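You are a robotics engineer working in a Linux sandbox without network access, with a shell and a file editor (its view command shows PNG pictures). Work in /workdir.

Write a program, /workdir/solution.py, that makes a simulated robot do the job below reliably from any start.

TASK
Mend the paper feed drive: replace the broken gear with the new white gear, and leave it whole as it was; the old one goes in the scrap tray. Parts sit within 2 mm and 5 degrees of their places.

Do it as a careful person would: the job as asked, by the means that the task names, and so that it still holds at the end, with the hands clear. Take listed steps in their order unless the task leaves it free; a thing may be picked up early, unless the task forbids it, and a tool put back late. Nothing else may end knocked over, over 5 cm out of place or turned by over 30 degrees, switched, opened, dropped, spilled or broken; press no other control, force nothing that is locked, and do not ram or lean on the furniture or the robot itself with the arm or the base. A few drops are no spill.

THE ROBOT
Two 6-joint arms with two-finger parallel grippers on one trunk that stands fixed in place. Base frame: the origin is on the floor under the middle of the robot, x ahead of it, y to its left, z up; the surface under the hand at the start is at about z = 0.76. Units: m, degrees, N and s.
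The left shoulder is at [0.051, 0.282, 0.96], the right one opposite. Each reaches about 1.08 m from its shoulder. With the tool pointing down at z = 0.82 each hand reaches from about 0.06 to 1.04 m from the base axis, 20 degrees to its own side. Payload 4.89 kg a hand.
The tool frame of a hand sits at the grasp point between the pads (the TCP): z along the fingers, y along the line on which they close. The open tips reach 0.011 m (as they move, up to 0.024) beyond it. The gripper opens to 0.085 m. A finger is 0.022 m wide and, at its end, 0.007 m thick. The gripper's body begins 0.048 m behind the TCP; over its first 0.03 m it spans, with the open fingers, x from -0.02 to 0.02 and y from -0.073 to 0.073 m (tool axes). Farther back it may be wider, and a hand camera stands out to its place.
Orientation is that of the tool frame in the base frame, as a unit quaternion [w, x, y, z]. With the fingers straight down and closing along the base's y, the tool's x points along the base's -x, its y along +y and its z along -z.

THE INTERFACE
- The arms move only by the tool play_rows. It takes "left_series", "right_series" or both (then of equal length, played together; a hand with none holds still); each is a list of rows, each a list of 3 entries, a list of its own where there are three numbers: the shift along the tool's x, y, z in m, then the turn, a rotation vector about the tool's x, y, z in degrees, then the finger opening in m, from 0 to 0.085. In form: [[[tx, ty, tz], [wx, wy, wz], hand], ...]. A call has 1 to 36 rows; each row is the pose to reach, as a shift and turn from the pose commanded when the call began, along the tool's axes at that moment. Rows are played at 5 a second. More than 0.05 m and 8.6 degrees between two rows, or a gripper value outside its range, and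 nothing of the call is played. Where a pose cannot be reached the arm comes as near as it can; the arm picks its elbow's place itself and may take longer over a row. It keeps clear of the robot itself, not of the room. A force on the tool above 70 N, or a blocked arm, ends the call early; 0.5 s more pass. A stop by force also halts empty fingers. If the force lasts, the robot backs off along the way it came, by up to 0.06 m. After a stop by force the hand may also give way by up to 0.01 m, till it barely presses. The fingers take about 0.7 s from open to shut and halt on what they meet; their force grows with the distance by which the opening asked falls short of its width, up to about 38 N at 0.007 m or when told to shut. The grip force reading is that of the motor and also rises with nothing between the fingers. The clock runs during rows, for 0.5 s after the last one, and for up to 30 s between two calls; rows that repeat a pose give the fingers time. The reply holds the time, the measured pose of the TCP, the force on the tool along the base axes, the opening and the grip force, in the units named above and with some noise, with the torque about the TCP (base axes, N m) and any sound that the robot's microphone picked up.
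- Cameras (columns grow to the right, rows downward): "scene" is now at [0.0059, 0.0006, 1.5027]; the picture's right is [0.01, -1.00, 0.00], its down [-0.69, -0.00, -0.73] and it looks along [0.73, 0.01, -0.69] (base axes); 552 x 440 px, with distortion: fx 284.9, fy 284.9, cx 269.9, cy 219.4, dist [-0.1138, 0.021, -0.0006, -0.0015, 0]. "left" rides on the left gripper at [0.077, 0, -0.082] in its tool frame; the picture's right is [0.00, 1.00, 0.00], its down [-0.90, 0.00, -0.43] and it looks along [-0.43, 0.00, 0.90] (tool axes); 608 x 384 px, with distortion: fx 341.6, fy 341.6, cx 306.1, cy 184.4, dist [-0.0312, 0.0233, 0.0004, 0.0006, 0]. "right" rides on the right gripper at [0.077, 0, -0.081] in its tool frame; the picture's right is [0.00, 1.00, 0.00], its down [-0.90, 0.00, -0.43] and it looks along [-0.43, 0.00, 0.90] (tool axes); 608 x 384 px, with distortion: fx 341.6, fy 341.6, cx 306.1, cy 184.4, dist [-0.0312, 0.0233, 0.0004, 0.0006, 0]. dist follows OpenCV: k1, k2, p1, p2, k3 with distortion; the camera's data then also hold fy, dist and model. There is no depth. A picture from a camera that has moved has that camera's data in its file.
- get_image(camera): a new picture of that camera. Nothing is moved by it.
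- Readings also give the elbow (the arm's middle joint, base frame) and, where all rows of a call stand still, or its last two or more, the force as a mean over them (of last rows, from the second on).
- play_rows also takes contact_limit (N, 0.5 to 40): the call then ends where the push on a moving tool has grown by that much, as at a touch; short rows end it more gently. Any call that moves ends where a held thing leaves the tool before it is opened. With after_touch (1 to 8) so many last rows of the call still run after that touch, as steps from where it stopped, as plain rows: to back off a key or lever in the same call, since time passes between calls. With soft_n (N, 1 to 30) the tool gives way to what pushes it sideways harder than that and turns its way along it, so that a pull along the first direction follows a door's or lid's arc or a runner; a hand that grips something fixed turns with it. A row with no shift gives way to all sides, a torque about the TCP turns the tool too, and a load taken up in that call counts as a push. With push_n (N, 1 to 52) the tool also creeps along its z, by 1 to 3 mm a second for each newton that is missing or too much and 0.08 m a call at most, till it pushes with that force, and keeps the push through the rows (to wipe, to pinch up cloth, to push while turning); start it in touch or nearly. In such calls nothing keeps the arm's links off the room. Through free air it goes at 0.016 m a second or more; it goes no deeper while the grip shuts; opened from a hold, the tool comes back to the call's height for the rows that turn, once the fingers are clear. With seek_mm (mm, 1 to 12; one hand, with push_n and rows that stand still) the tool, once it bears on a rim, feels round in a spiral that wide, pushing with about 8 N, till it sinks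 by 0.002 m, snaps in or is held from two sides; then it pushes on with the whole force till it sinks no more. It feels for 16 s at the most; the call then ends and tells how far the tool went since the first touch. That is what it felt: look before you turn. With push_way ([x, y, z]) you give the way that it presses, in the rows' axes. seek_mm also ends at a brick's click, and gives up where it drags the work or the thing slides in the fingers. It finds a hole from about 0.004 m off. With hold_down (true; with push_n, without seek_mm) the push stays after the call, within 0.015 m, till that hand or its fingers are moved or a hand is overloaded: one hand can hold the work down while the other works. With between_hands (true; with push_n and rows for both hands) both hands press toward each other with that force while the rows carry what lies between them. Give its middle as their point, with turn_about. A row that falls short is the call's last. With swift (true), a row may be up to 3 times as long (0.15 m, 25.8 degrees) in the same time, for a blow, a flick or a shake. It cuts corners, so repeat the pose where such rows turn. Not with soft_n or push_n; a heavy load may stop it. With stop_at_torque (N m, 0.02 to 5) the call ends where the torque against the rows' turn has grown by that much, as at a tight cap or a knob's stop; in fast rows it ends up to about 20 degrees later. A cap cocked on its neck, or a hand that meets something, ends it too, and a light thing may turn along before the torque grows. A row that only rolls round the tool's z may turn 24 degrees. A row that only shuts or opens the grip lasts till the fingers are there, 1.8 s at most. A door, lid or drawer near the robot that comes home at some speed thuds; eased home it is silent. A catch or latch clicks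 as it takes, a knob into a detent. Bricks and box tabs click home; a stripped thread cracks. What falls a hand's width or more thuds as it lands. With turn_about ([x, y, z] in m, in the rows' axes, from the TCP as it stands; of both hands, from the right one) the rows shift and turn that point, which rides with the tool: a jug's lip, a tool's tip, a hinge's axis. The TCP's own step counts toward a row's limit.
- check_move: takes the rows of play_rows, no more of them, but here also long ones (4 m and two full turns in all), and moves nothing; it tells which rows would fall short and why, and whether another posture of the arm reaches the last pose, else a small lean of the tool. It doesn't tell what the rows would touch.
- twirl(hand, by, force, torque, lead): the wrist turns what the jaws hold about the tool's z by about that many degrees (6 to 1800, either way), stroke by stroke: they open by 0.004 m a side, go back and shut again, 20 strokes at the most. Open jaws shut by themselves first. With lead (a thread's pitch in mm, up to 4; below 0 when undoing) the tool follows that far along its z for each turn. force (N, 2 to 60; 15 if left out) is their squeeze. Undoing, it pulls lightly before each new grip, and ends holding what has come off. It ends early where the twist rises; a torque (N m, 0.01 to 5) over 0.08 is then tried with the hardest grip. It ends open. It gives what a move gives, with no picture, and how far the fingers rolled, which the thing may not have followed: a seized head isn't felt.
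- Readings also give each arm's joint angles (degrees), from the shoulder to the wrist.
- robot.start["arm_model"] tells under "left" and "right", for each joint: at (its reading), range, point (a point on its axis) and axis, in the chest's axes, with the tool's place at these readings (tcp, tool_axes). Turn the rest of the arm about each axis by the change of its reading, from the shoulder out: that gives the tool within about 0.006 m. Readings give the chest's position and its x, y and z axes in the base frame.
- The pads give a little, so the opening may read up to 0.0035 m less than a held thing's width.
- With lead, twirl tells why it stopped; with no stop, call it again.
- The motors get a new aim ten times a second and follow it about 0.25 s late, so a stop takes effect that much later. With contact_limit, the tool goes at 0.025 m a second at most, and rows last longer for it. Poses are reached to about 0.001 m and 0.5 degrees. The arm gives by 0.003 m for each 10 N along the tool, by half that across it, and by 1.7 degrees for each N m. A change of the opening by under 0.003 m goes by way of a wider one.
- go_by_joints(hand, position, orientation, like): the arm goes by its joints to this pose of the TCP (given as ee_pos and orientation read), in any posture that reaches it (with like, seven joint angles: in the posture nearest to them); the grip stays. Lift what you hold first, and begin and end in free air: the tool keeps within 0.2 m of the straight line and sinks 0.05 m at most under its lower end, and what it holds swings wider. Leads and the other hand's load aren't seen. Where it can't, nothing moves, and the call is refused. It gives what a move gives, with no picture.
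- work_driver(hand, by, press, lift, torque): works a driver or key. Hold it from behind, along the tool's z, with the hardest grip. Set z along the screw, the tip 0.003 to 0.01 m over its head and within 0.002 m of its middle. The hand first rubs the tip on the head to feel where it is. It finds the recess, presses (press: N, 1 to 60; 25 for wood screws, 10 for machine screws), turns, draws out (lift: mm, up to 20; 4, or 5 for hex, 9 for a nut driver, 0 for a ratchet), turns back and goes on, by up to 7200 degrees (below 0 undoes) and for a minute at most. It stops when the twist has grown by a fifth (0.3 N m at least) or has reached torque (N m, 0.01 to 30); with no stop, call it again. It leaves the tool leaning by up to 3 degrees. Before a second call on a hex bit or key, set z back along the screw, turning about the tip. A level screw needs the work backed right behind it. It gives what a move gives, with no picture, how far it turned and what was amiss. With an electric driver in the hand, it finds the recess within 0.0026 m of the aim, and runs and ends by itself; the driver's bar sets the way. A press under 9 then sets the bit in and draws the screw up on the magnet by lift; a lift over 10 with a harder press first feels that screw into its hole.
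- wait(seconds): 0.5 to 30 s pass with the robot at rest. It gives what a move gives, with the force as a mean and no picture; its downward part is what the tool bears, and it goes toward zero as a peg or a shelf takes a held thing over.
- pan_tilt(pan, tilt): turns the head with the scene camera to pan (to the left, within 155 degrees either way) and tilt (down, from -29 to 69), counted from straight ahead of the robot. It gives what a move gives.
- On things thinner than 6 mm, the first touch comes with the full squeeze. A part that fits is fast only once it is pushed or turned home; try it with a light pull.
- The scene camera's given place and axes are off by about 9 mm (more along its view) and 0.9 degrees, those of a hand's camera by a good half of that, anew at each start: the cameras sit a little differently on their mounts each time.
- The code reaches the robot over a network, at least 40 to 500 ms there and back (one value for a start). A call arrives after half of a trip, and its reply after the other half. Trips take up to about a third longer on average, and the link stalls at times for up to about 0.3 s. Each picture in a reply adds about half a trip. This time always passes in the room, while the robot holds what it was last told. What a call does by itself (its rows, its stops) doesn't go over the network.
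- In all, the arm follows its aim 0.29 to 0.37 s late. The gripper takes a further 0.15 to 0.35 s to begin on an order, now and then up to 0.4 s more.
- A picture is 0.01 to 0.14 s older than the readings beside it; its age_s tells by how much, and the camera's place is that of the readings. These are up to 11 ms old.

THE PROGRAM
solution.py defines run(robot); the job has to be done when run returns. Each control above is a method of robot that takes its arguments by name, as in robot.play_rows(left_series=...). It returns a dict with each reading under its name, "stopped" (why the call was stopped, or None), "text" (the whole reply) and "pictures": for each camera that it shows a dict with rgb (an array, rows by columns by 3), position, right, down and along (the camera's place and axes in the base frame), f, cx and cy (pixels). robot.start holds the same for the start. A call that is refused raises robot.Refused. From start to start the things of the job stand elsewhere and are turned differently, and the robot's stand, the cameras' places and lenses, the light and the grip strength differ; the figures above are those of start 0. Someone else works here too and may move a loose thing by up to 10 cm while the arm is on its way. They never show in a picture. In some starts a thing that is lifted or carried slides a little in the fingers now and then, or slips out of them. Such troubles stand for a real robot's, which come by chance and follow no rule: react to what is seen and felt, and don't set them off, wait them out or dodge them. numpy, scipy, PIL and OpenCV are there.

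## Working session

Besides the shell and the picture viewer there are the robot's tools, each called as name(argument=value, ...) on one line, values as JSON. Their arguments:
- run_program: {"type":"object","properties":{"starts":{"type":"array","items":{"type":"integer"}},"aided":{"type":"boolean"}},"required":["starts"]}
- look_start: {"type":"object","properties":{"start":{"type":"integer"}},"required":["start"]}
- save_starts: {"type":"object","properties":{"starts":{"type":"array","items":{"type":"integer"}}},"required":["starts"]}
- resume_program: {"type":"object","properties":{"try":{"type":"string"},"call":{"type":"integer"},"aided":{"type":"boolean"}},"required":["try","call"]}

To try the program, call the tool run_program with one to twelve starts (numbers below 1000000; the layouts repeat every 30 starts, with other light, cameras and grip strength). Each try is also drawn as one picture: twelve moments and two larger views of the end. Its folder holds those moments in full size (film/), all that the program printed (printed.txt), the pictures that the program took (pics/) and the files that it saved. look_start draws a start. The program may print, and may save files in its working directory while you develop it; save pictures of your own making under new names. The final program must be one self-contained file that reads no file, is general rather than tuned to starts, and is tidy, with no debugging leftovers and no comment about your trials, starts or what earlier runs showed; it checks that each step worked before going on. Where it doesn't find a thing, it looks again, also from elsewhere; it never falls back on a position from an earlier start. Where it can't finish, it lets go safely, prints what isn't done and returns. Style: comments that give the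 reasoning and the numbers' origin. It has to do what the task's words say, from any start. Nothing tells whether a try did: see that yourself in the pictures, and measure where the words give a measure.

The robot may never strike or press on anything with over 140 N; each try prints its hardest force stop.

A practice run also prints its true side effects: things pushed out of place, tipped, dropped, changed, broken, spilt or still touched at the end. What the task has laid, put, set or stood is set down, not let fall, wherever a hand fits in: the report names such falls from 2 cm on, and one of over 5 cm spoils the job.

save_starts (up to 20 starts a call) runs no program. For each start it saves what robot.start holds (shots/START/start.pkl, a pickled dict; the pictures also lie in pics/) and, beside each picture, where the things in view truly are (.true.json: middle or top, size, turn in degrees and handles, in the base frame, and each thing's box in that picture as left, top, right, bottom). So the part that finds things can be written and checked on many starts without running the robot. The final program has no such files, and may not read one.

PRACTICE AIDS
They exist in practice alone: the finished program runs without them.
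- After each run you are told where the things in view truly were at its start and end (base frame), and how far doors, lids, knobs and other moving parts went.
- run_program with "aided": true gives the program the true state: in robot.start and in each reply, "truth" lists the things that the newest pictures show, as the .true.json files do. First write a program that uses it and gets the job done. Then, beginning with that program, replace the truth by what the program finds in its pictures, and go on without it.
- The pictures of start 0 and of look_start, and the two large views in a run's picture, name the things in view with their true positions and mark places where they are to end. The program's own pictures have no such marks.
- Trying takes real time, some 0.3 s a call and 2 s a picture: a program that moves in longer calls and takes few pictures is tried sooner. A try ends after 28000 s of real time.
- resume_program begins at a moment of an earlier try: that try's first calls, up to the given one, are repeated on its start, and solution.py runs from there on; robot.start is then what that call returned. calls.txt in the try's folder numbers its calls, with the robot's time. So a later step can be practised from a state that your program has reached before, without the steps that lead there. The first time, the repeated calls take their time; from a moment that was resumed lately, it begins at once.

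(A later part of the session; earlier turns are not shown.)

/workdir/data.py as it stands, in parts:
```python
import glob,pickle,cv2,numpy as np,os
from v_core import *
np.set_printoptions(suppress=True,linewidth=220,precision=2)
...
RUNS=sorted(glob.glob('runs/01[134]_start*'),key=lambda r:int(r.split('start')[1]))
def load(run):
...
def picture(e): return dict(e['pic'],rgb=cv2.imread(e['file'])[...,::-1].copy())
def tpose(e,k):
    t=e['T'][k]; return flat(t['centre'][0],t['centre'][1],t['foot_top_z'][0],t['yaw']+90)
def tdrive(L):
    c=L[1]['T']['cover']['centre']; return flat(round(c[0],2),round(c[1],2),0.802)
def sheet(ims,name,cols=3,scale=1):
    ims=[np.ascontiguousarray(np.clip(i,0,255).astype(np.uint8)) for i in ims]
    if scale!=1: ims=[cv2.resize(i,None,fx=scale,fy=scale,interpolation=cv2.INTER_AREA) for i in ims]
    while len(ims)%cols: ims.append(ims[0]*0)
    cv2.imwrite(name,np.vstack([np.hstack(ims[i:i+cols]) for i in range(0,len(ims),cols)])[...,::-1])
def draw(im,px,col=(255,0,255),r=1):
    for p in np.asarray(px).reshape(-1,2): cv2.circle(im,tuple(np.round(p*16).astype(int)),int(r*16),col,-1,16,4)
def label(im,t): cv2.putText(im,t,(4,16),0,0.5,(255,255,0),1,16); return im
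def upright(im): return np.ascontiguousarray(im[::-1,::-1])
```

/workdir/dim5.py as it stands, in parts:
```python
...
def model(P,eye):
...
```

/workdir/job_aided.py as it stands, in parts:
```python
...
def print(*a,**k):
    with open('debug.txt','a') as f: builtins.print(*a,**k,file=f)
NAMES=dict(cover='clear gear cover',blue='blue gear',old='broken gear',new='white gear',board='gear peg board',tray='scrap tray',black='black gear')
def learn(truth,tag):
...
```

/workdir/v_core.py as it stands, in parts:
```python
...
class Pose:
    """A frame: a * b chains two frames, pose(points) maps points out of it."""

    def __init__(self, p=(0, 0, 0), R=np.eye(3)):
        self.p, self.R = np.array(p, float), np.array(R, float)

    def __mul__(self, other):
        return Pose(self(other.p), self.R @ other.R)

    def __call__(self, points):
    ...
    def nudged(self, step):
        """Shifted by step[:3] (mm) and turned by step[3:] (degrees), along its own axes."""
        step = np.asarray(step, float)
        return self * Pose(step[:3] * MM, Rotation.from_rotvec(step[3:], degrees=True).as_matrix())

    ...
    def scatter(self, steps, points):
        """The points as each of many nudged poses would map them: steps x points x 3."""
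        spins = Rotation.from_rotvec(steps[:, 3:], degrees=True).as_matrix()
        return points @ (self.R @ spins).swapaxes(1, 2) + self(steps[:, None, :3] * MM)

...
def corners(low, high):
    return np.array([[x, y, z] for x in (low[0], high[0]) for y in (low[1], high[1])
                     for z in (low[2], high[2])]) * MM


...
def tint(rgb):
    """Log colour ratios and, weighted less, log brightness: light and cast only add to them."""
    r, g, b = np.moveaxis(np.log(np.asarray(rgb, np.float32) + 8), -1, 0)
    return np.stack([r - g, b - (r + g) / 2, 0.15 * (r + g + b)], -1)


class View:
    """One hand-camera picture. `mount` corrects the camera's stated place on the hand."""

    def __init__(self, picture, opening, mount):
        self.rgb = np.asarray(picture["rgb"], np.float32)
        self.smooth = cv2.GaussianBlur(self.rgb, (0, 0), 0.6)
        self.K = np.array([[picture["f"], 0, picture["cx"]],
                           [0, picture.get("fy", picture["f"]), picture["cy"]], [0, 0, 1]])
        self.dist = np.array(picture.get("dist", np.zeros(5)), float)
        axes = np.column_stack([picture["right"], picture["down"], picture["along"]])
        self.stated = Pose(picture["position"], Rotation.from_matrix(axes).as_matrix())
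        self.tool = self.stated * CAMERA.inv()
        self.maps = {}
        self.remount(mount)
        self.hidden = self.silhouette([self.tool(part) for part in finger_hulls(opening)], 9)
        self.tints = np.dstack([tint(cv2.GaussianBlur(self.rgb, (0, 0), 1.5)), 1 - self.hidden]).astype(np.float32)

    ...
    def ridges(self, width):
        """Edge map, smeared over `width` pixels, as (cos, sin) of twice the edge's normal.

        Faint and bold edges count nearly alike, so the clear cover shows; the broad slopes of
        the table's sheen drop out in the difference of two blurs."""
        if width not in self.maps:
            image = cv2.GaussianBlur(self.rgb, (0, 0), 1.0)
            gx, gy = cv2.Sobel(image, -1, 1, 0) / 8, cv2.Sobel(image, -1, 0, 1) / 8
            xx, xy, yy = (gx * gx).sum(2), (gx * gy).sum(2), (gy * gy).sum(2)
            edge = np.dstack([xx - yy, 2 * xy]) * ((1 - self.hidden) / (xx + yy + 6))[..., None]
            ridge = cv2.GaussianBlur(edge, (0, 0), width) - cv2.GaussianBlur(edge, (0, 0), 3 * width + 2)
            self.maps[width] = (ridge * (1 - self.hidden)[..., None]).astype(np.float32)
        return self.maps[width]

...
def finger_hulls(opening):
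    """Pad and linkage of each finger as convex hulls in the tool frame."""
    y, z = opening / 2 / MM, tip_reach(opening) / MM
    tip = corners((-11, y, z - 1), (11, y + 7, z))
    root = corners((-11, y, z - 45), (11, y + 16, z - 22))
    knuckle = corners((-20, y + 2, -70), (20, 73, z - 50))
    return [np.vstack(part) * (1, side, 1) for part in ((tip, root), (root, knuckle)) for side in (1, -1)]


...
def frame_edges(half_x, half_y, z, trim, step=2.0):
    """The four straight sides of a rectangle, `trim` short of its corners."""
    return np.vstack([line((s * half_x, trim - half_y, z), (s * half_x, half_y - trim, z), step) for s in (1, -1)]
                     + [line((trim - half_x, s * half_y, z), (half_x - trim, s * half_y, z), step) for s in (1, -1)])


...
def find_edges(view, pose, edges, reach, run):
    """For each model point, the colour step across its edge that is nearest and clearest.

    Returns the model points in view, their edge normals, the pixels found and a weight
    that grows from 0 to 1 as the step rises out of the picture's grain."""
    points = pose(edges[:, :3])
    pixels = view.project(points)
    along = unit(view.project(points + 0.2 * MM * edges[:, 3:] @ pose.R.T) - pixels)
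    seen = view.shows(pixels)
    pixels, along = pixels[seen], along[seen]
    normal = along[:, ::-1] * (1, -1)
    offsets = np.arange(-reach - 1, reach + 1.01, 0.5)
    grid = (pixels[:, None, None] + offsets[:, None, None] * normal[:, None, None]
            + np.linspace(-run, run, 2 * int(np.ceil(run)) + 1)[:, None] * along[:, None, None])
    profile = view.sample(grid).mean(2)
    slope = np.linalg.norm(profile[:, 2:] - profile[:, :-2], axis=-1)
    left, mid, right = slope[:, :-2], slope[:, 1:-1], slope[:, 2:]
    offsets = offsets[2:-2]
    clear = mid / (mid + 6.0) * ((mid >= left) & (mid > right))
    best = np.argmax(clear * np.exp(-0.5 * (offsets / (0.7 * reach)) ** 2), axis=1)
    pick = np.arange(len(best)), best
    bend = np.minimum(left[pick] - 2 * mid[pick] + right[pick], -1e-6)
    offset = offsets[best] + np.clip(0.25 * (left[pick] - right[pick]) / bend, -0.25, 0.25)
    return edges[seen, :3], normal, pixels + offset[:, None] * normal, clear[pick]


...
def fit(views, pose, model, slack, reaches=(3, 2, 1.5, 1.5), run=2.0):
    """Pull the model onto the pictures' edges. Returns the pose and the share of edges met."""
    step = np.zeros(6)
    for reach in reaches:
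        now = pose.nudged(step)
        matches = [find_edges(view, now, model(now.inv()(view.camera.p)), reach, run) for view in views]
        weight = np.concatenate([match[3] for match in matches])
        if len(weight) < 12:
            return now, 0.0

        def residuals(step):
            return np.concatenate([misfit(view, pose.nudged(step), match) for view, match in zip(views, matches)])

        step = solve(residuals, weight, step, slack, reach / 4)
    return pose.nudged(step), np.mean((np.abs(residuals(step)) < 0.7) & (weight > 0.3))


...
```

```bash
cd /workdir && mkdir -p old && cp v_*.py m_core.py job_aided.py old/ && cat > s1_core.py <<'E'
"""Mend the paper feed drive.

As the leaflet shows: the cover comes off, then the blue gear, which overlaps the broken one; the
broken gear goes to the scrap tray, the white gear onto its shaft, and blue gear and cover go back.

Things are found by fitting small models to the hand cameras' pictures. Their sizes (in mm) and
colours are measured on the parts; places always come from this run's pictures. Every transfer is
one loop: see the part, plan a grip that clears its neighbours, take it, measure it in the fingers,
set it down by touch, and see that it is there. Whatever goes amiss leads back into that loop.
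"""
from collections import namedtuple

import cv2
import numpy as np
from scipy.spatial.transform import Rotation

MM = 0.001
UP = np.array([0.0, 0.0, 1.0])
TABLE_Z = 0.76


# ---------------------------------------------------------------- geometry

def turn(axis, degrees):
    return Rotation.from_rotvec(np.radians(degrees) * np.asarray(axis, float)).as_matrix()


def unit(v):
    return v / np.maximum(np.linalg.norm(v, axis=-1, keepdims=True), 1e-12)


def wrap(angle, period=360.0):
    return (angle + period / 2) % period - period / 2


def angle_between(a, b):
    return np.degrees(np.arccos(np.clip(a @ b, -1, 1)))


class Pose:
    """A frame: a * b chains two frames, pose(points) maps points out of it."""

    def __init__(self, p=(0, 0, 0), R=np.eye(3)):
        self.p, self.R = np.array(p, float), np.array(R, float)

    def __mul__(self, other):
        return Pose(self(other.p), self.R @ other.R)

    def __call__(self, points):
        return np.asarray(points, float) @ self.R.T + self.p

    def inv(self):
        return Pose(-self.R.T @ self.p, self.R.T)

    def raised(self, millimetres):
        return Pose(self.p + UP * millimetres * MM, self.R)

    def nudged(self, step):
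        """Shifted by step[:3] (mm) and turned by step[3:] (degrees), along its own axes."""
        step = np.asarray(step, float)
        return self * Pose(step[:3] * MM, Rotation.from_rotvec(step[3:], degrees=True).as_matrix())

    def step_to(self, other):
        gap = self.inv() * other
        return np.r_[gap.p / MM, Rotation.from_matrix(gap.R).as_rotvec(degrees=True)]

    def near(self, other, millimetres, degrees):
        step = self.step_to(other)
        return np.linalg.norm(step[:3]) < millimetres and np.linalg.norm(step[3:]) < degrees

    def scatter(self, steps, points):
        """The points as each of many nudged poses would map them: steps x points x 3."""
        spins = Rotation.from_rotvec(steps[:, 3:], degrees=True).as_matrix()
        return points @ (self.R @ spins).swapaxes(1, 2) + self(steps[:, None, :3] * MM)

    @property
    def yaw(self):
        return np.degrees(np.arctan2(self.R[1, 0] - self.R[0, 1], self.R[0, 0] + self.R[1, 1]))

    @property
    def tilt(self):
        return angle_between(self.R[:, 2], UP)


def flat(x, y, z, yaw=0.0):
    """An upright frame, given in mm and degrees."""
    return Pose(np.array([x, y, z]) * MM, turn(UP, yaw))


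def lattice(xs, ys, zs):
    return np.stack(np.meshgrid(xs, ys, zs, indexing="ij"), -1).reshape(-1, 3) * MM


def circle(radius, z, count=24):
    a = np.arange(count) * 2 * np.pi / count
    return np.column_stack([radius * np.cos(a), radius * np.sin(a), np.full(count, z)]) * MM


# ---------------------------------------------------------------- the hand

# The hand camera in the tool frame as specified (its axes: right, down, along).
CAMERA = Pose((0.077, 0, -0.082), turn((0, 1, 0), -25.5) @ turn(UP, 90))


def downward(heading, lean=0.0):
    """Fingers down; the camera looks toward `heading`, and so do the fingers, by `lean`."""
    return turn(UP, heading) @ turn((0, 1, 0), -lean) @ np.diag([-1.0, 1.0, -1.0])


def heading_of(tool):
    return np.degrees(np.arctan2(-tool.R[0, 1], tool.R[1, 1]))


def tip_reach(opening):
    """How far (mm) the finger tips stand beyond the TCP: 11 open, 24 shut, on an arc."""
    return 24 - 13 * (max(opening - 10, 0) / 75) ** 2


def finger_hulls(opening):
    """Pad and linkage of each finger as convex hulls in the tool frame."""
    y, z = opening / 2, tip_reach(opening)
    tip = lattice((-11, 11), (y, y + 7), z)
    root = lattice((-11, 11), (y, y + 16), (z - 45, z - 22))
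    knuckle = lattice((-20, 20), (y + 2, 73), (-70, z - 50))
    return [np.vstack(part) * (1, side, 1) for part in ((tip, root), (root, knuckle)) for side in (1, -1)]


def hand_points(width, opening):
    """Points on the fingers, all the way from `opening` to `width`, on the body and on the camera."""
    z = tip_reach(width)
    finger = [lattice(np.linspace(-11, 11, 5), np.linspace(width / 2, opening / 2 + thick, 4), z - back)
              for back, thick in ((0, 7), (12, 9.5), (24, 12), (37, 14), (46, 31))]
    body = lattice((-20, 0, 20), (20, 45, 73), -48), lattice((62, 92), (0, 15), -66), lattice((-45, 45), 45, -130)
    half = np.vstack([*finger, *body])
    return np.vstack([half, half * (1, -1, 1)])


# ---------------------------------------------------------------- pictures

def tint(rgb):
    """Log colour ratios and, weighted less, log brightness: light and cast only add to them."""
    r, g, b = np.moveaxis(np.log(np.asarray(rgb, np.float32) + 8), -1, 0)
    return np.stack([r - g, b - (r + g) / 2, 0.15 * (r + g + b)], -1)


class View:
    """One hand-camera picture. `mount` corrects the camera's stated place on the hand."""

    def __init__(self, picture, opening, mount):
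        self.rgb = np.asarray(picture["rgb"], np.float32)
        self.K = np.array([[picture["f"], 0, picture["cx"]],
                           [0, picture.get("fy", picture["f"]), picture["cy"]], [0, 0, 1]])
        self.dist = np.array(picture.get("dist", np.zeros(5)), float)
        axes = np.column_stack([picture["right"], picture["down"], picture["along"]])
        self.stated = Pose(picture["position"], Rotation.from_matrix(axes).as_matrix())
        self.remount(mount)
        self.hidden = np.zeros(self.rgb.shape[:2], np.uint8)
        for hull in finger_hulls(opening):
            pixels = self.project((self.stated * CAMERA.inv())(hull))
            cv2.fillConvexPoly(self.hidden, cv2.convexHull(np.round(pixels).astype(np.int32)), 1)
        self.hidden = cv2.dilate(self.hidden, np.ones((9, 9), np.uint8))
        self.smooth, soft = cv2.GaussianBlur(self.rgb, (0, 0), 0.6), cv2.GaussianBlur(self.rgb, (0, 0), 1.5)
        self.hsv = cv2.cvtColor(soft, cv2.COLOR_RGB2HSV)
        self.tints = np.dstack([tint(soft), 1 - self.hidden]).astype(np.float32)
        self.ridge_maps = {}

    def remount(self, mount):
        self.camera = self.stated.nudged(mount)

    def project(self, points):
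        q = (points - self.camera.p) @ self.camera.R
        depth = np.maximum(q[..., 2], 0.01)
        x, y = np.clip(q[..., 0] / depth, -2, 2), np.clip(q[..., 1] / depth, -2, 2)
        k1, k2, p1, p2, k3 = self.dist
        r = x * x + y * y
        gain = 1 + r * (k1 + r * (k2 + r * k3))
        u = x * gain + 2 * p1 * x * y + p2 * (r + 2 * x * x)
        v = y * gain + 2 * p2 * x * y + p1 * (r + 2 * y * y)
        return np.stack([self.K[0, 0] * u + self.K[0, 2], self.K[1, 1] * v + self.K[1, 2]], -1)

    def on_level(self, pixels, z):
        """Where the rays through these pixels meet the height z (one for all, or one each)."""
        xy = cv2.undistortPoints(np.asarray(pixels, float).reshape(-1, 1, 2), self.K, self.dist)
        rays = np.column_stack([xy.reshape(-1, 2), np.ones(len(xy))]) @ self.camera.R.T
        return self.camera.p + rays * ((z - self.camera.p[2]) / np.minimum(rays[:, 2], -0.05))[:, None]

    def sample(self, pixels, image):
        count = pixels.size // 2
        grid = np.resize(pixels.astype(np.float32), (count // 1024 + 1, 1024, 2))
        values = cv2.remap(image, grid, None, cv2.INTER_LINEAR, borderMode=cv2.BORDER_CONSTANT)
        return values.reshape(-1, *image.shape[2:])[:count].reshape(pixels.shape[:-1] + image.shape[2:])

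    def shows(self, pixels):
        return self.sample(pixels, self.tints)[..., 3] > 0.99

    def coloured(self, colour):
        """1 where the picture has this colour: ranges of hue (degrees) and saturation, least value."""
        (first, last), (palest, fullest), darkest = colour
        hue, saturation, value = np.moveaxis(self.hsv, -1, 0)
        return (((hue - first) % 360 <= last - first) & (saturation >= palest) & (saturation <= fullest)
                & (value >= darkest) & (self.hidden == 0)).astype(np.float32)

    def patches(self, colour, z, areas):
        """The middles of the patches of a colour whose area (mm2), at the height z, is in range."""
        middles = []
        mask = self.coloured(colour).astype(np.uint8)
        for outline in cv2.findContours(mask, cv2.RETR_EXTERNAL, cv2.CHAIN_APPROX_SIMPLE)[0]:
            moments = cv2.moments((self.on_level(cv2.convexHull(outline), z)[:, :2] / MM).astype(np.float32))
            if areas[0] < moments["m00"] < areas[1]:
                middles.append(np.r_[np.array([moments["m10"], moments["m01"]]) / moments["m00"] * MM, z])
        return middles

    def ridges(self, width):
        """Edge map, smeared over `width` pixels, as (cos, sin) of twice the edge's normal.

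        Faint and bold edges count nearly alike, so the clear cover shows; the broad slopes of
        the table's sheen drop out in the difference of two blurs."""
        if width not in self.ridge_maps:
            image, seen = cv2.GaussianBlur(self.rgb, (0, 0), 1.0), self.tints[..., 3:]
            gx, gy = cv2.Sobel(image, -1, 1, 0) / 8, cv2.Sobel(image, -1, 0, 1) / 8
            xx, xy, yy = (gx * gx).sum(2), (gx * gy).sum(2), (gy * gy).sum(2)
            edge = seen * np.dstack([xx - yy, 2 * xy]) / (xx + yy + 6)[..., None]
            self.ridge_maps[width] = seen * (cv2.GaussianBlur(edge, (0, 0), width)
                                             - cv2.GaussianBlur(edge, (0, 0), 3 * width + 2))
        return self.ridge_maps[width]


# ---------------------------------------------------------------- searching and fitting
# A span or slack gives, for each of a pose's six steps, how far it may be off.
# An edge model gives, for a camera at `eye` (in the thing's own frame), rows of six numbers:
# a point on an edge and the edge's direction. A colour model's rows are a point and its tint.

def line(a, b, step=2.0):
    a, b = np.array(a, float), np.array(b, float)
    count = max(1, round(np.linalg.norm(b - a) / step))
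    points = a + (b - a) * ((np.arange(count) + 0.5) / count)[:, None]
    return np.hstack([points * MM, np.tile(unit(b - a), (count, 1))])


def ring(radius, z, count):
    points = circle(radius, z, count)
    return np.hstack([points, unit(np.cross(UP, points))])


def rectangle(half_x, half_y, z, trim, step=2.0):
    """The four straight sides of a rectangle, `trim` short of its corners."""
    return np.vstack([line((s * half_x, trim - half_y, z), (s * half_x, half_y - trim, z), step) for s in (1, -1)]
                     + [line((trim - half_x, s * half_y, z), (half_x - trim, s * half_y, z), step) for s in (1, -1)])


def paint(rgb, *points):
    points = np.vstack([some[:, :3] for some in points])
    return np.hstack([points, np.tile(tint(rgb), (len(points), 1))])


def in_batches(score, steps):
    return np.concatenate([score(some) for some in np.array_split(steps, len(steps) // 1500 + 1)])


def search(score, pose, span, cell):
    """The best pose within the span: sample each cell a few times, then close in on the best.

    score(steps, stage) rates the nudged poses, more strictly from stage to stage.
    Returns the pose and its score."""
    random, span = np.random.default_rng(0), np.array(span, float)
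    count = int(np.clip(3 * np.prod(np.maximum(1, span / cell)), 600, 60000))
    steps, spread = random.uniform(-1, 1, (count, 6)) * span, np.minimum(span, cell)
    for stage in range(5):
        scores = in_batches(lambda some: score(some, stage), steps)
        best = steps[np.argsort(-scores)[:24 >> stage]]
        steps = np.vstack([best, np.repeat(best, 480 // len(best), axis=0)])
        steps[len(best):] += random.normal(0, 0.6, steps[len(best):].shape) * spread
        spread = spread * 0.6
    return pose.nudged(best[0]), scores.max()


def colour_score(view, pose, steps, colours):
    """Correlation of the model's tints with the picture's, for each nudged pose."""
    wanted = colours[:, 3:] - colours[:, 3:].mean(0)
    found, seen = np.split(view.sample(view.project(pose.scatter(steps, colours[:, :3])), view.tints), [3], axis=2)
    found = seen * (found - (seen * found).sum(1, keepdims=True) / (seen.sum(1, keepdims=True) + 1e-6))
    # The floor under the picture's variance keeps plain patches from scoring by their grain.
    variance = (found ** 2).sum((1, 2)) + 0.1 * (wanted ** 2).sum()
    return (found * wanted).sum((1, 2)) / np.sqrt(variance * (wanted ** 2).sum())


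def search_colours(view, pose, colours, span):
    return search(lambda steps, _: colour_score(view, pose, steps, colours), pose, span, (2, 2, 2, 4, 4, 3))


def edge_score(view, pose, steps, edges, width):
    """How well the edges lie on edges in the picture, for each nudged pose."""
    ends = np.vstack([edges[:, :3], edges[:, :3] + 0.5 * MM * edges[:, 3:]])
    start, end = np.split(view.project(pose.scatter(steps, ends)), 2, axis=1)
    u, v = np.moveaxis(unit(end - start), -1, 0)
    found = view.sample(start, view.ridges(width))
    return np.mean(found[..., 0] * (v * v - u * u) - found[..., 1] * 2 * u * v, axis=1)


def search_edges(views, pose, model, span, width=4):
    def score(steps, stage):
        eyes = [pose.nudged(steps[0] * (stage > 0)).inv()(view.camera.p) for view in views]
        return np.mean([edge_score(view, pose, steps, model(eye)[::1 if stage else 3], max(1, width >> stage))
                        for view, eye in zip(views, eyes)], axis=0)

    return search(score, pose, span, np.array((0.4, 0.4, 0.6, 0.6, 0.6, 0.4)) * width)


def find_edges(view, pose, model, reach, run):
    """For each model point, the colour step across its edge that is nearest and clearest.

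    It looks `reach` pixels to either side and averages over `run` pixels along the edge. Returns
    the model points in view, their edge normals, the pixels found and a weight that grows from
    0 to 1 as the step rises out of the picture's grain."""
    edges = model(pose.inv()(view.camera.p))
    edges = edges[view.shows(view.project(pose(edges[:, :3])))]
    pixels = view.project(pose(edges[:, :3]))
    along = unit(view.project(pose(edges[:, :3] + 0.2 * MM * edges[:, 3:])) - pixels)
    normal = along[:, ::-1] * (1, -1)
    offsets = np.arange(-reach - 1, reach + 1.01, 0.5)
    grid = (pixels[:, None, None] + offsets[:, None, None] * normal[:, None, None]
            + np.linspace(-run, run, 2 * int(np.ceil(run)) + 1)[:, None] * along[:, None, None])
    profile = view.sample(grid, view.smooth).mean(2)
    slope = np.linalg.norm(profile[:, 2:] - profile[:, :-2], axis=-1)
    left, mid, right, offsets = slope[:, :-2], slope[:, 1:-1], slope[:, 2:], offsets[2:-2]
    clear = mid / (mid + 6.0) * ((mid >= left) & (mid > right))
    pick = np.arange(len(clear)), np.argmax(clear * np.exp(-0.5 * (offsets / (0.7 * reach)) ** 2), axis=1)
    bend = np.minimum(left[pick] - 2 * mid[pick] + right[pick], -1e-6)
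    offset = offsets[pick[1]] + np.clip(0.25 * (left[pick] - right[pick]) / bend, -0.25, 0.25)
    return edges[:, :3], normal, pixels + offset[:, None] * normal, clear[pick]


def misfit(views, pose, matches):
    return np.concatenate([np.sum((view.project(pose(points)) - found) * normal, axis=1)
                           for view, (points, normal, found, _) in zip(views, matches)])


def solve(residuals, matches, step, slack, scale):
    """Robust Gauss-Newton steps. Returns the step and the share of edges then met to 0.7 px."""
    free, weight = np.flatnonzero(slack), np.concatenate([match[3] for match in matches])
    prior, step = 1 / np.array(slack, float)[free] ** 2, step.copy()
    for _ in range(3):
        error = residuals(step)
        slope = np.column_stack([residuals(step + 0.01 * np.eye(len(step))[i]) - error for i in free]) / 0.01
        # Neighbouring edge points share their errors, so each counts as if it were 1.5 px off.
        weighted = slope.T * (weight ** 2 / (1 + (error / scale) ** 2) / 1.5 ** 2)
        step[free] -= np.linalg.solve(weighted @ slope + np.diag(prior), weighted @ error + prior * step[free])
    return step, np.sum((np.abs(residuals(step)) < 0.7) & (weight > 0.3)) / max(len(weight), 40)


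def fit(views, pose, model, slack, reaches=(3, 2, 1.5, 1.5), run=2.0):
    """Pull the model onto the pictures' edges. Returns the pose and the share of edges met."""
    step = np.zeros(6)
    for reach in reaches:
        matches = [find_edges(view, pose.nudged(step), model, reach, run) for view in views]
        step, share = solve(lambda step: misfit(views, pose.nudged(step), matches), matches, step, slack, reach / 4)
    return pose.nudged(step), share
E
cat > s2_things.py <<'E'


# ---------------------------------------------------------------- the things on the bench
# Each thing has a pose and tells its solid columns, so that the hand can keep clear of it.

# Hue, saturation and least value, wide enough for the cameras' casts and the table's sheen.
TEAL, BROWN, RED = ((165, 204), (0.12, 1), 30), ((14, 36), (0.28, 1), 40), ((-15, 12), (0.3, 1), 40)
BLUE, BEIGE, WHITE = ((206, 245), (0.18, 1), 30), ((33, 66), (0.14, 0.55), 70), ((0, 360), (0, 0.14), 100)
TABLE_RGB = (42, 97, 110)


def column(pose, half_x, half_y, radius, top):
    """A column whose plan is a rectangle grown by `radius`; `top` is above the pose (all in mm)."""
    return np.r_[pose.p[:2], np.radians(pose.yaw), half_x * MM, half_y * MM, radius * MM, pose.p[2] + top * MM]


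class Support:
    """A thing that parts are taken from and put on. It stands level, at a known height."""
    anchor = np.zeros(3)  # the middle of its patch of colour
    pose = None

    def spot(self, view):
        """Try the colour model on every patch of its colour, turned every way. Returns score and pose."""
        found = [(0.0, None)]
        for middle in view.patches(self.colour, TABLE_Z + self.level * MM + self.anchor[2], self.areas):
            if 0.3 < middle[0] < 1.1 and abs(middle[1]) < 0.7:
                shifted = self.colours - np.r_[self.anchor, 0, 0, 0]
                pose, score = search_colours(view, Pose(middle), shifted, (self.leeway, self.leeway, 0, 0, 0, 180))
                found.append((score * self.is_real(view, pose * Pose(-self.anchor)), pose * Pose(-self.anchor)))
        return max(found, key=lambda pair: pair[0])

    def is_real(self, view, pose):
        return True


class Drive(Support):
    """Its frame is the middle of the plate's top; y runs from the blue gear to the motor's pinion."""
    name, level, colour, areas, leeway, sure = "drive", 42, BLUE, (400, 4000), 8, 0.62
    LAST, MIDDLE, FIRST, MOTOR = (flat(0, y, 1) for y in (-32.5, -3.7, 22.8, 48.4))
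    anchor = LAST((0, 0, 0.018))
    fixed_colours = np.vstack([
        paint((80, 84, 88), FIRST(circle(17, 5, 20)[:11]), FIRST(circle(4, 12, 6))),  # black gear
        paint((170, 155, 90), MOTOR(circle(3.8, 4, 8))),  # brass pinion
        paint((180, 155, 60), line((-31.8, 40, 0), (-31.8, 68, 0), 3)),  # yellow label
        paint((55, 57, 60), lattice((-6.5, 6.5), (-85, -73, 73, 85), (2.7, 2.7))),  # clamps
        paint((130, 138, 140), rectangle(26, 67, 0, 0, 10))])  # plate
    colours = np.vstack([
        fixed_colours,
        paint((100, 125, 175), LAST(circle(19, 18, 20)), LAST(circle(13, 18, 10))),
        paint((170, 160, 125), MIDDLE(circle(16.5, 11.7, 20)[:11]), MIDDLE(circle(4, 22, 6)))])

    def is_real(self, view, pose):
        """The leaflet has a drawing of it, but that has paper all round, not table or tray."""
        pixels = view.project(pose(rectangle(60, 112, -42, 0, 10)[:, :3]))
        return view.sample(pixels, view.coloured(TEAL) + view.coloured(RED)).sum() > 0.5 * view.shows(pixels).sum()

    @staticmethod
    def edges(eye):
        """Label, plate and clamps: they show with the cover on or off."""
        x, y = eye[:2] / MM
        edges = [line((-29.9, 40, 0), (-29.9, 67, 0))] + [line((-33.2, y, 0), (-30.4, y, 0), 1) for y in (38.5, 69)]
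        for s in (1, -1):
            edges += [line((34.2 * s, -69, z), (34.2 * s, 69, z), 3) for z in ((0, -1.9) if s * x > 36 else (0,))]
            z = 2.7 if s * y > 70 else 0
            edges.append(line((-8, 71.1 * s, z), (8, 71.1 * s, z), 1.5))
            for t in (1, -1):
                if s * y < 77:
                    edges.append(line((12 * t, 76 * s, 0), (28 * t, 76 * s, 0)))
                z = 2.7 if t * x < 9 else 0
                edges.append(line((9 * t, 72 * s, z), (9 * t, (85 if z else 75) * s, z)))
        return np.vstack(edges)

    def calibrate(self, views, colours):
        """From views of several sides: the camera's true place on the hand, the drive's pose, the share met.

        An error of the mount turns with the hand while the drive stays, so the two come apart."""
        matches = []
        for view in views:
            pose, _ = search_colours(view, self.pose, colours, (24, 24, 0, 0, 0, 8))
            pose, _ = search_edges([view], pose, self.edges, (3, 3, 8, 0, 0, 2), 2)
            pose, _ = fit([view], pose, self.edges, (5, 5, 5, 1, 1, 1))
            matches.append(find_edges(view, pose, self.edges, 1.5, 2))

        def residuals(step):
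            for view in views:
                view.remount(step[:6])
            return misfit(views, self.pose.nudged(step[6:]), matches)

        step = np.zeros(12)
        for scale in (20, 5, 1, 0.4, 0.4):
            step, share = solve(residuals, matches, step, (5, 5, 5, 0.6, 0.6, 0.6, 20, 20, 0.3, 0.05, 0.05, 5), scale)
            if scale <= 1:
                matches = [find_edges(view, self.pose.nudged(step[6:]), self.edges, 1.5, 2) for view in views]
        return step[:6], self.pose.nudged(step[6:]), share

    def refine(self, view):
        """It is bolted down, so this only takes up the arm's own error of about a millimetre."""
        pose, share = fit([view], self.pose, self.edges, (0.5, 0.5, 0, 0, 0, 0.2))
        return pose if share > 0.5 and pose.near(self.pose, 2.5, 1.5) else self.pose

    def columns(self):
        parts = [(Pose(), 45, 96, 0, -36), (Pose(), 35, 77, 0, 0), (Pose(), 20, 90, 0, -2),  # base, plate, stands
                 (self.LAST, 0, 0, 2, 30), (self.MIDDLE, 0, 0, 2, 24.5),  # shafts
                 (self.FIRST, 0, 0, 20.5, 6), (self.FIRST, 0, 0, 7.5, 17), (self.MOTOR, 0, 0, 7, 9)]
        parts += [(flat(x, y, 0), 2, 2, 0, 7) for x in (23, -23) for y in (57, -57)]  # the cover's posts
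        parts += [(flat(0, y, 0), 9, 8, 0, 8) for y in (79, -79)]  # clamps and their bolts
        return [column(self.pose * where, *size) for where, *size in parts]


class Board(Support):
    """The peg board, 136 square. Its frame is the middle of its top."""
    name, level, colour, areas, leeway, sure = "peg board", 6, BROWN, (6000, 26000), 20, 0.72
    PEGS = [flat(x, y, 0) for x in (38, -38) for y in (38, -38)]
    colours = np.vstack([paint((140, 98, 65), rectangle(62, 62, 0, 0, 10), rectangle(18, 18, 0, 0, 12)),
                         paint(TABLE_RGB, rectangle(77, 77, -6, 0, 10))])

    @staticmethod
    def edges(eye):
        """Its outline: the lower edge of a side that faces the camera, else the upper one."""
        edges = rectangle(68, 68, 0, 6)
        outward = np.where(np.abs(edges[:, :3]) > 67 * MM, np.sign(edges[:, :3]), 0)
        edges[outward @ eye > 68 * MM, 2] = -6 * MM
        return edges

    def refine(self, view):
        pose, _ = search_colours(view, self.pose, self.colours, (20, 20, 0, 0, 0, 6))
        pose, _ = search_edges([view], pose, self.edges, (6, 6, 0, 0, 0, 3))
        pose, share = fit([view], pose, self.edges, (3, 3, 0, 0, 0, 2))
        return pose if share > 0.45 and pose.near(self.pose, 22, 10) else None

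    def columns(self):
        return [column(self.pose, 68, 68, 0, 0)] + [column(self.pose * peg, 0, 0, 2, 10) for peg in self.PEGS]


class Tray(Support):
    """The scrap tray, 100 x 130 with sloping walls. Its frame is the middle of its floor."""
    name, level, colour, areas, leeway, sure = "scrap tray", 4, RED, (4000, 20000), 20, 0.68
    anchor = UP * 0.015
    colours = np.vstack([paint((190, 75, 75), rectangle(46, 61, 20, 0, 10), rectangle(15, 30, 0, 0, 15)),
                         paint(TABLE_RGB, rectangle(55, 70, 20, 0, 10))])

    def refine(self, view):
        pose, score = search_colours(view, self.pose, self.colours, (20, 20, 0, 0, 0, 6))
        return pose if score > 0.45 and pose.near(self.pose, 22, 10) else None

    def columns(self):
        walls = [(flat(45 * s, 0, 0), 5, 65) for s in (1, -1)] + [(flat(0, 60 * s, 0), 50, 5) for s in (1, -1)]
        return [column(self.pose, 50, 65, 0, 0)] + [column(self.pose * where, *half, 0, 20) for where, *half in walls]


class Part:
    """A loose part. `pose` is where it was last seen; `lost` says that it is not there any more."""
    pose, lost = None, False

    def grips(self):
        """Each way to hold it, as (cost, tool's pose in the part's frame, opening).

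        The pads stay parallel to its axis; deep, straight and central grips hold best."""
        for lean in range(-30, 31, 5):
            R = downward(0, lean)
            for past, shift, spare in ((a, b, c) for a in self.depths for b in self.shifts for c in (13, 7)):
                tool = Pose(np.array((shift, 0, self.waist)) * MM - R[:, 2] * (tip_reach(self.width) - past) * MM, R)
                cost = abs(lean) / 5 + (self.depths[0] - past) / 4 + abs(shift) / 5 + (13 - spare) / 3
                for spin in self.spins:
                    yield cost, flat(0, 0, 0, spin) * tool, self.width + spare


class Gear(Part):
    """A gear of module 0.8, in mm from the middle of its foot: a boss, the wheel, a hub or pinion on top."""
    spins, shifts = range(-180, 180, 15), (0,)

    def __init__(self, name, colour, teeth, under, face, height, hub):
        self.name, self.colour, self.teeth, self.height = name, colour, teeth, height
        self.under, self.face, self.hub = under, face, hub
        self.radius, self.width, self.waist = 0.4 * teeth + 0.12, 0.8 * teeth - 1, (under + face) / 2
        # How far the tips pass the wheel's middle; the deepest ends 1.8 mm above the foot.
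        self.depths = [self.waist - 1.8] + [past for past in (10, 7, 5, 3.5) if past < self.waist - 3]
        self.outline = np.vstack([circle(self.radius + 1, under, 16), circle(self.radius + 1, face, 16),
                                  circle(4.3, 0, 6), circle(7.5, height, 6)])

    def columns(self):
        tops = self.pose(self.outline)[:, 2] / MM
        wheel, hub = self.pose((0, 0, self.waist * MM)), self.pose((0, 0, self.height * MM))
        return [column(Pose((*wheel[:2], 0)), 0, 0, self.radius + 1, tops[:32].max()),
                column(Pose((*hub[:2], 0)), 0, 0, 7.5, tops.max())]

    def edges(self, eye):
        """Tip, flank, root and flank of each tooth, with a tooth on the x axis; the bore, weighted thrice."""
        out = circle(1, 0, 4 * self.teeth) / MM
        radius = self.radius + np.resize([1.0, 0, -0.6, 0], (len(out), 1))
        way = np.cross(UP, out) + np.resize([0, -2.5, 0, 2.5], (len(out), 1)) * out
        teeth = np.hstack([(out * radius + UP * self.face) * MM, unit(way)])
        return np.vstack([teeth] + [ring(2, self.height, 16)] * 3)

    def tooth_waves(self, view, pose, steps):
        """The beat of tooth and gap, as a complex number for each nudged pose and each tooth.

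        Its angle tells where in its pitch the tooth stands; if all agree, the sum's size nears 1."""
        rim, inside = circle(self.radius + 0.1, self.face, 4 * self.teeth), circle(self.radius - 2.5, self.face, self.teeth)
        pixels = view.project(pose.scatter(steps, np.vstack([rim, inside])))
        rim, inside = np.split(view.sample(pixels, view.smooth), [4 * self.teeth], axis=1)
        unlike = np.linalg.norm(rim.reshape(len(steps), -1, 4, 3) - inside[:, :, None], axis=-1)
        wave, seen = -unlike @ np.array([1, 1j, -1, -1j]), view.shows(pixels[:, :4 * self.teeth:4])
        return seen * wave / (np.abs(wave) + 6) / np.maximum(seen.sum(1, keepdims=True), 0.7 * self.teeth)

    def measure(self, view, guess, span):
        """The pose near the guess, and how sure that is: the share of edges met, if beat and colour agree."""
        def beat(steps, stage):
            # At first only neighbouring teeth need be in step; in the end, all of them.
            sectors = np.linspace(0, self.teeth, max(1, 8 >> stage), endpoint=False).astype(int)
            return np.abs(np.add.reduceat(self.tooth_waves(view, guess, steps), sectors, axis=1)).sum(1)

        pose, strength = search(beat, guess, span, (0.6, 0.6, 1.2, 3, 3, 1))
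        phase = np.angle(self.tooth_waves(view, pose, np.zeros((1, 6))).sum(), deg=True) / self.teeth
        slack = np.minimum(span, (3, 3, 3, 6, 6, 0)) + (0, 0, 0, 0, 0, 1)
        pose, share = fit([view], pose * flat(0, 0, 0, phase), self.edges, slack, (2, 1.5, 1.5, 1), 0.5)
        colour = view.sample(view.project(pose(circle(15, self.face))), view.coloured(self.colour)).mean()
        # A gear is round: its turn is kept as it was guessed.
        return pose * flat(0, 0, 0, (pose.inv() * guess).yaw), share * (strength > 0.35 and colour > 0.3)

    def standing(self, view):
        return self.measure(view, self.pose, (8, 8, 1.5, 0, 0, 0) if self.pose.tilt < 1 else (4, 4, 4, 4, 4, 0))

    def placed(self, view):
        return self.measure(view, self.pose, (5, 5, 5, 3, 3, 0))

    def held(self, view):
        """The pads centre it and square it; it can slide between them, and swing about their line."""
        return self.measure(view, self.pose, (8, 1.2, 10, 2, 14, 0))


class Cover(Part):
    """The clear cover, 54 x 120 x 36, in mm from the middle of its rim."""
    name, width, waist = "cover", 54, 22
    spins, shifts, depths = (90, -90), (0, 15, -15), (16, 10, 4)
    outline = lattice((-27, 0, 27), np.linspace(-60, 60, 9), (0, 36))

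    def columns(self):
        middle = self.pose((0, 0, 0.018))
        return [column(Pose((*middle[:2], 0), self.pose.R), 27, 60, 0, self.pose(self.outline)[:, 2].max() / MM)]

    @staticmethod
    def edges(eye):
        """Its outline and, seen through it, its walls' inner edges, where pictures show these rounded edges."""
        x, y = eye[:2] / MM
        edges = [rectangle(25.4, 58.8, 34.2, 4, 4)]
        for s in (1, -1):
            if s * x > 27:
                edges.append(line((26.9 * s, -58, 1.4), (26.9 * s, 58, 1.4)))
            else:
                edges += [line((26.8 * s, -57, 37.4), (26.8 * s, 57, 37.4)),
                          line((25.2 * s, -56, 1.4), (25.2 * s, 56, 1.4), 4)]
            if s * y > 60:
                edges.append(line((-25, 61 * s, 1.4), (25, 61 * s, 1.4), 1))
            else:
                edges += [line((-24, 59.3 * s, 37.4), (24, 59.3 * s, 37.4), 1),
                          line((-23, 58.4 * s, 1.4), (23, 58.4 * s, 1.4), 4)]
            edges += [line((25.7 * s, 61 * t, 2), (25.7 * s, 61 * t, 33))
                      for t in (1, -1) if (s * x > 27) != (t * y > 60)]
        return np.vstack(edges)

    def measure(self, view, guess, span):
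        """Inner and outer edges are easily mixed up, so several starts compete."""
        starts = [guess] + [search_edges([view], guess, self.edges, span, width)[0] for width in (3, 6)]
        return max((fit([view], pose, self.edges, np.minimum(span, 3)) for pose in starts), key=lambda pair: pair[1])

    def standing(self, view):
        return self.measure(view, self.pose, (8, 8, 0, 0, 0, 5) if self.pose.tilt < 1 else (4, 4, 4, 4, 4, 4))

    def placed(self, view):
        return self.measure(view, self.pose, (3, 3, 5, 2, 2, 2))

    def held(self, view):
        return self.measure(view, self.pose, (0.8, 8, 10, 8, 0.8, 0.8))
E
```

```text
(no output)
```

```bash
cd /workdir && ls s?_*.py && wc -l s?_*.py && tail -12 s2_things.py && cat s1_core.py s2_things.py > vis2.py && python -c "import vis2; print('ok')"
```

```text
s1_core.py
s2_things.py
  357 s1_core.py
  274 s2_things.py
  631 total
        """Inner and outer edges are easily mixed up, so several starts compete."""
        starts = [guess] + [search_edges([view], guess, self.edges, span, width)[0] for width in (3, 6)]
        return max((fit([view], pose, self.edges, np.minimum(span, 3)) for pose in starts), key=lambda pair: pair[1])

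    def standing(self, view):
        return self.measure(view, self.pose, (8, 8, 0, 0, 0, 5) if self.pose.tilt < 1 else (4, 4, 4, 4, 4, 4))

    def placed(self, view):
        return self.measure(view, self.pose, (3, 3, 5, 2, 2, 2))

    def held(self, view):
        return self.measure(view, self.pose, (0.8, 8, 10, 8, 0.8, 0.8))
ok
```

```bash
cd /workdir && python - <<'E'
s=open('s2_things.py').read()
s=s.replace('''        """The pads centre it and square it; it can slide between them, and swing about their line."""
        return self.measure(view, self.pose, (8, 1.2, 10, 2, 14, 0))
''','''        """The pads centre it and square it; it can slide between them, and swing about their line."""
        across = self.pose.R.T @ view.camera.R[:, 0]
        spin = flat(0, 0, 0, np.degrees(np.arctan2(-across[0], across[1])))
        pose, share = self.measure(view, self.pose * spin, (8, 1.2, 10, 2, 14, 0))
        return pose * spin.inv(), share
''')
open('s2_things.py','w').write(s)
s=open('data.py').read()
s=s.replace('from v_core import *','from vis2 import *').replace("return flat(t['centre'][0],t['centre'][1],t['foot_top_z'][0],t['yaw']+90)","return flat(t['centre'][0]*1000,t['centre'][1]*1000,t['foot_top_z'][0]*1000,t['yaw']+90)").replace("flat(round(c[0],2),round(c[1],2),0.802)","flat(round(c[0],2)*1000,round(c[1],2)*1000,802)")
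open('data.py','w').write(s)
E
cat s1_core.py s2_things.py > vis2.py
cat > t_all.py <<'E'
from data import *
import time,sys
from collections import defaultdict
M=pickle.load(open('mounts.pkl','rb'))
P=dict(blue=Gear('blue',BLUE,56,13.2,18,27,7),old=Gear('old',BEIGE,50,6.8,11.7,22,None),new=Gear('new',WHITE,50,6.8,11.7,22,None),cover=Cover())
rng=np.random.default_rng(0)
R=defaultdict(list); bad=[]
def note(key,T,p,share,t,v,model,r,i,tol=2.2):
    if p is None: row=np.r_[[np.nan]*5,share,time.time()-t]
    else:
        d=T.inv()*p; row=np.r_[d.p/MM,wrap(d.yaw,90),d.tilt,share,time.time()-t]
    R[key].append(row)
    if not np.abs(row[:3]*(1,1,.6)).max()<tol or share<0.52:
        len(bad)<20 and print(r[9:],i,key,row)
        im=v.rgb.astype(np.uint8)
        if p: draw(im,v.project(p(model(p.inv()(v.camera.p))[:,:3])),r=0.6)
        bad.append(label(upright(im).copy(),'%s %d'%(r[9:],i)))
for r in RUNS:
    L=load(r)
    for i,e in enumerate(L):
        k,*ph=e['tag'].split()
        if k not in P or (r,e['side']) not in M or e['w']<0.01 or (r[9:]=='start16' and i>30): continue
        m,dp,dR=M[r,e['side']]
        v=View(picture(e),int(e['w']*1000),m); T=tpose(e,k); part=P[k]
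        if k=='cover': T=flat(*T.p/MM,wrap(T.yaw,180))
        t=time.time()
        if 'p' in sys.argv[1] and ph[0] in('before','after','carried'):
            f,noise={'before':(part.standing,(3,3,0,0,0,1)),'after':(part.placed,(1,1,1,0,0,0)),'carried':(part.held,(.3,.3,4,0,0,0))}[ph[0]]
            part.pose=T.nudged(rng.uniform(-1,1,6)*noise)
            p,share=f(v); note((k,ph[0]),T,p,share,t,v,part.edges,r,i)
        if 's' in sys.argv[1] and ph[0]=='carried':
            D=Pose(dp,dR)
            if np.hypot(*(T.p-D.p)[:2])<0.04:
                d=Drive(); d.pose=D; p,share=fit([v],D,d.edges,(0.5, 0.5, 0, 0, 0, 0.2)); note(('drive',k),tdrive(L),p,share,t,v,d.edges,r,i)
            elif k in('blue','old'):
                s=Board() if k=='blue' else Tray(); T=tpose(e,'board' if k=='blue' else 'tray').raised(s.level)
                s.pose=T.nudged(rng.uniform(-1,1,6)*(12,12,0,0,0,3)); p=s.refine(v)
                sc=(fit([v],p,s.edges,(3,3,0,0,0,2))[1] if k=='blue' else colour_score(v,p,np.zeros((1,6)),s.colours)[0]) if p else 0
                note((s.name,),T,p,sc,t,v,lambda eye:s.colours,r,i,2 if k=='blue' else 4)
for k,a in sorted(R.items()):
    a=np.array(a); print(k,len(a),'med',np.nanmedian(a,0),'sd',1.48*np.nanmedian(abs(a-np.nanmedian(a,0)),0)[:4],'minshare',np.sort(a[:,5])[:2])
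if bad: sheet(bad[:9],'pics/z2.png',3)
print(len(bad),'bad')
E
python t_all.py ps
```

```text
start1 12 ('peg board',) [ nan  nan  nan  nan  nan 0.   0.25]
start1 21 ('drive', 'new') [-0.92 -0.55  0.02  0.67  0.    0.46  0.1 ]
start1 26 ('drive', 'blue') [-1.12 -0.1   0.02  0.53  0.    0.33  0.11]
start3 12 ('peg board',) [ 0.17  0.2   0.   -0.89  0.    0.48  0.24]
start3 17 ('scrap tray',) [4.51 1.28 0.   0.05 0.   0.65 0.11]
start4 11 ('peg board',) [-1.43 -1.29  0.   -1.15  0.    0.46  0.24]
start5 12 ('peg board',) [ nan  nan  nan  nan  nan 0.   0.24]
start6 12 ('peg board',) [ 0.09 -0.57  0.   -0.33  0.    0.52  0.25]
start7 12 ('peg board',) [ nan  nan  nan  nan  nan 0.   0.24]
start7 26 ('drive', 'blue') [ 0.97 -0.51 -0.02 -0.34  0.01  0.49  0.1 ]
start8 12 ('peg board',) [ nan  nan  nan  nan  nan 0.   0.24]
start9 12 ('peg board',) [ nan  nan  nan  nan  nan 0.   0.24]
start10 12 ('peg board',) [ nan  nan  nan  nan  nan 0.   0.21]
start10 26 ('drive', 'blue') [-0.59  0.36 -0.02  0.33  0.    0.43  0.09]
start11 12 ('peg board',) [0.74 1.41 0.   0.12 0.   0.48 0.2 ]
start12 26 ('drive', 'blue') [ 0.24 -0.38  0.04 -0.15  0.    0.35  0.09]
start13 12 ('peg board',) [nan nan nan nan nan 0.  0.2]
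start15 26 ('drive', 'blue') [ 0.43 -0.04 -0.03 -0.56  0.01  0.51  0.08]
start16 26 ('drive', 'blue') [-0.35 -0.49 -0.02  0.17  0.    0.35  0.09]
start19 12 ('peg board',) [ nan  nan  nan  nan  nan 0.   0.21]
('blue', 'after') 40 med [-0.1  -0.57 -0.15  0.    0.26  0.89  0.05] sd [0.57 0.66 0.41 0.  ] minshare [0.73 0.73]
('blue', 'before') 42 med [-0.24 -0.5  -0.13 -0.08  0.    0.89  0.05] sd [0.56 0.61 0.26 0.78] minshare [0.73 0.76]
('blue', 'carried') 40 med [-0.16  0.02  0.99  0.    0.56  0.85  0.09] sd [0.71 1.07 0.65 0.  ] minshare [0.53 0.8 ]
('cover', 'after') 39 med [-0.09  0.    0.01  0.02  0.42  0.73  0.25] sd [0.55 0.62 0.39 0.36] minshare [0.61 0.63]
('cover', 'before') 44 med [-0.11 -0.02  0.    0.05  0.    0.72  0.24] sd [0.59 0.66 0.   0.36] minshare [0.54 0.59]
('cover', 'carried') 39 med [-0.07 -0.15  0.1  -0.08  0.33  0.79  0.25] sd [0.69 0.44 0.4  0.42] minshare [0.63 0.64]
('drive', 'blue') 19 med [-0.23 -0.15 -0.01 -0.01  0.    0.57  0.09] sd [0.54 0.52 0.02 0.32] minshare [0.33 0.35]
('drive', 'cover') 18 med [-0.34 -0.14 -0.01 -0.01  0.    0.84  0.24] sd [0.63 0.49 0.02 0.37] minshare [0.58 0.62]
('drive', 'new') 21 med [-0.34 -0.32 -0.    0.    0.    0.77  0.08] sd [0.6  0.47 0.03 0.26] minshare [0.46 0.56]
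('new', 'after') 21 med [-0.01 -0.38 -0.21  0.    0.27  0.9   0.05] sd [0.48 0.86 0.74 0.  ] minshare [0.89 0.89]
('new', 'before') 21 med [-0.31 -0.24  0.23  0.05  0.    0.97  0.04] sd [0.88 0.68 0.4  0.71] minshare [0.94 0.95]
('new', 'carried') 21 med [ 0.15 -0.4   0.86  0.    0.45  0.83  0.08] sd [0.85 0.52 0.5  0.  ] minshare [0.78 0.79]
('old', 'after') 21 med [-0.03 -0.4   0.57  0.    0.6   0.88  0.05] sd [0.57 1.   0.87 0.  ] minshare [0.55 0.81]
('old', 'before') 21 med [-0.35  0.1   0.02 -0.17  0.    0.8   0.04] sd [0.73 0.75 0.52 0.6 ] minshare [0.74 0.75]
('old', 'carried') 21 med [ 0.24 -0.38  1.03  0.    0.51  0.82  0.08] sd [0.92 0.55 0.59 0.  ] minshare [0.48 0.52]
('peg board',) 21 med [ 0.34  0.36  0.   -0.31  0.    0.48  0.23] sd [0.84 0.96 0.   0.22] minshare [0. 0.]
('scrap tray',) 21 med [-0.01 -0.04  0.    0.14  0.    0.74  0.1 ] sd [0.7  0.9  0.   0.84] minshare [0.62 0.62]
25 bad
```

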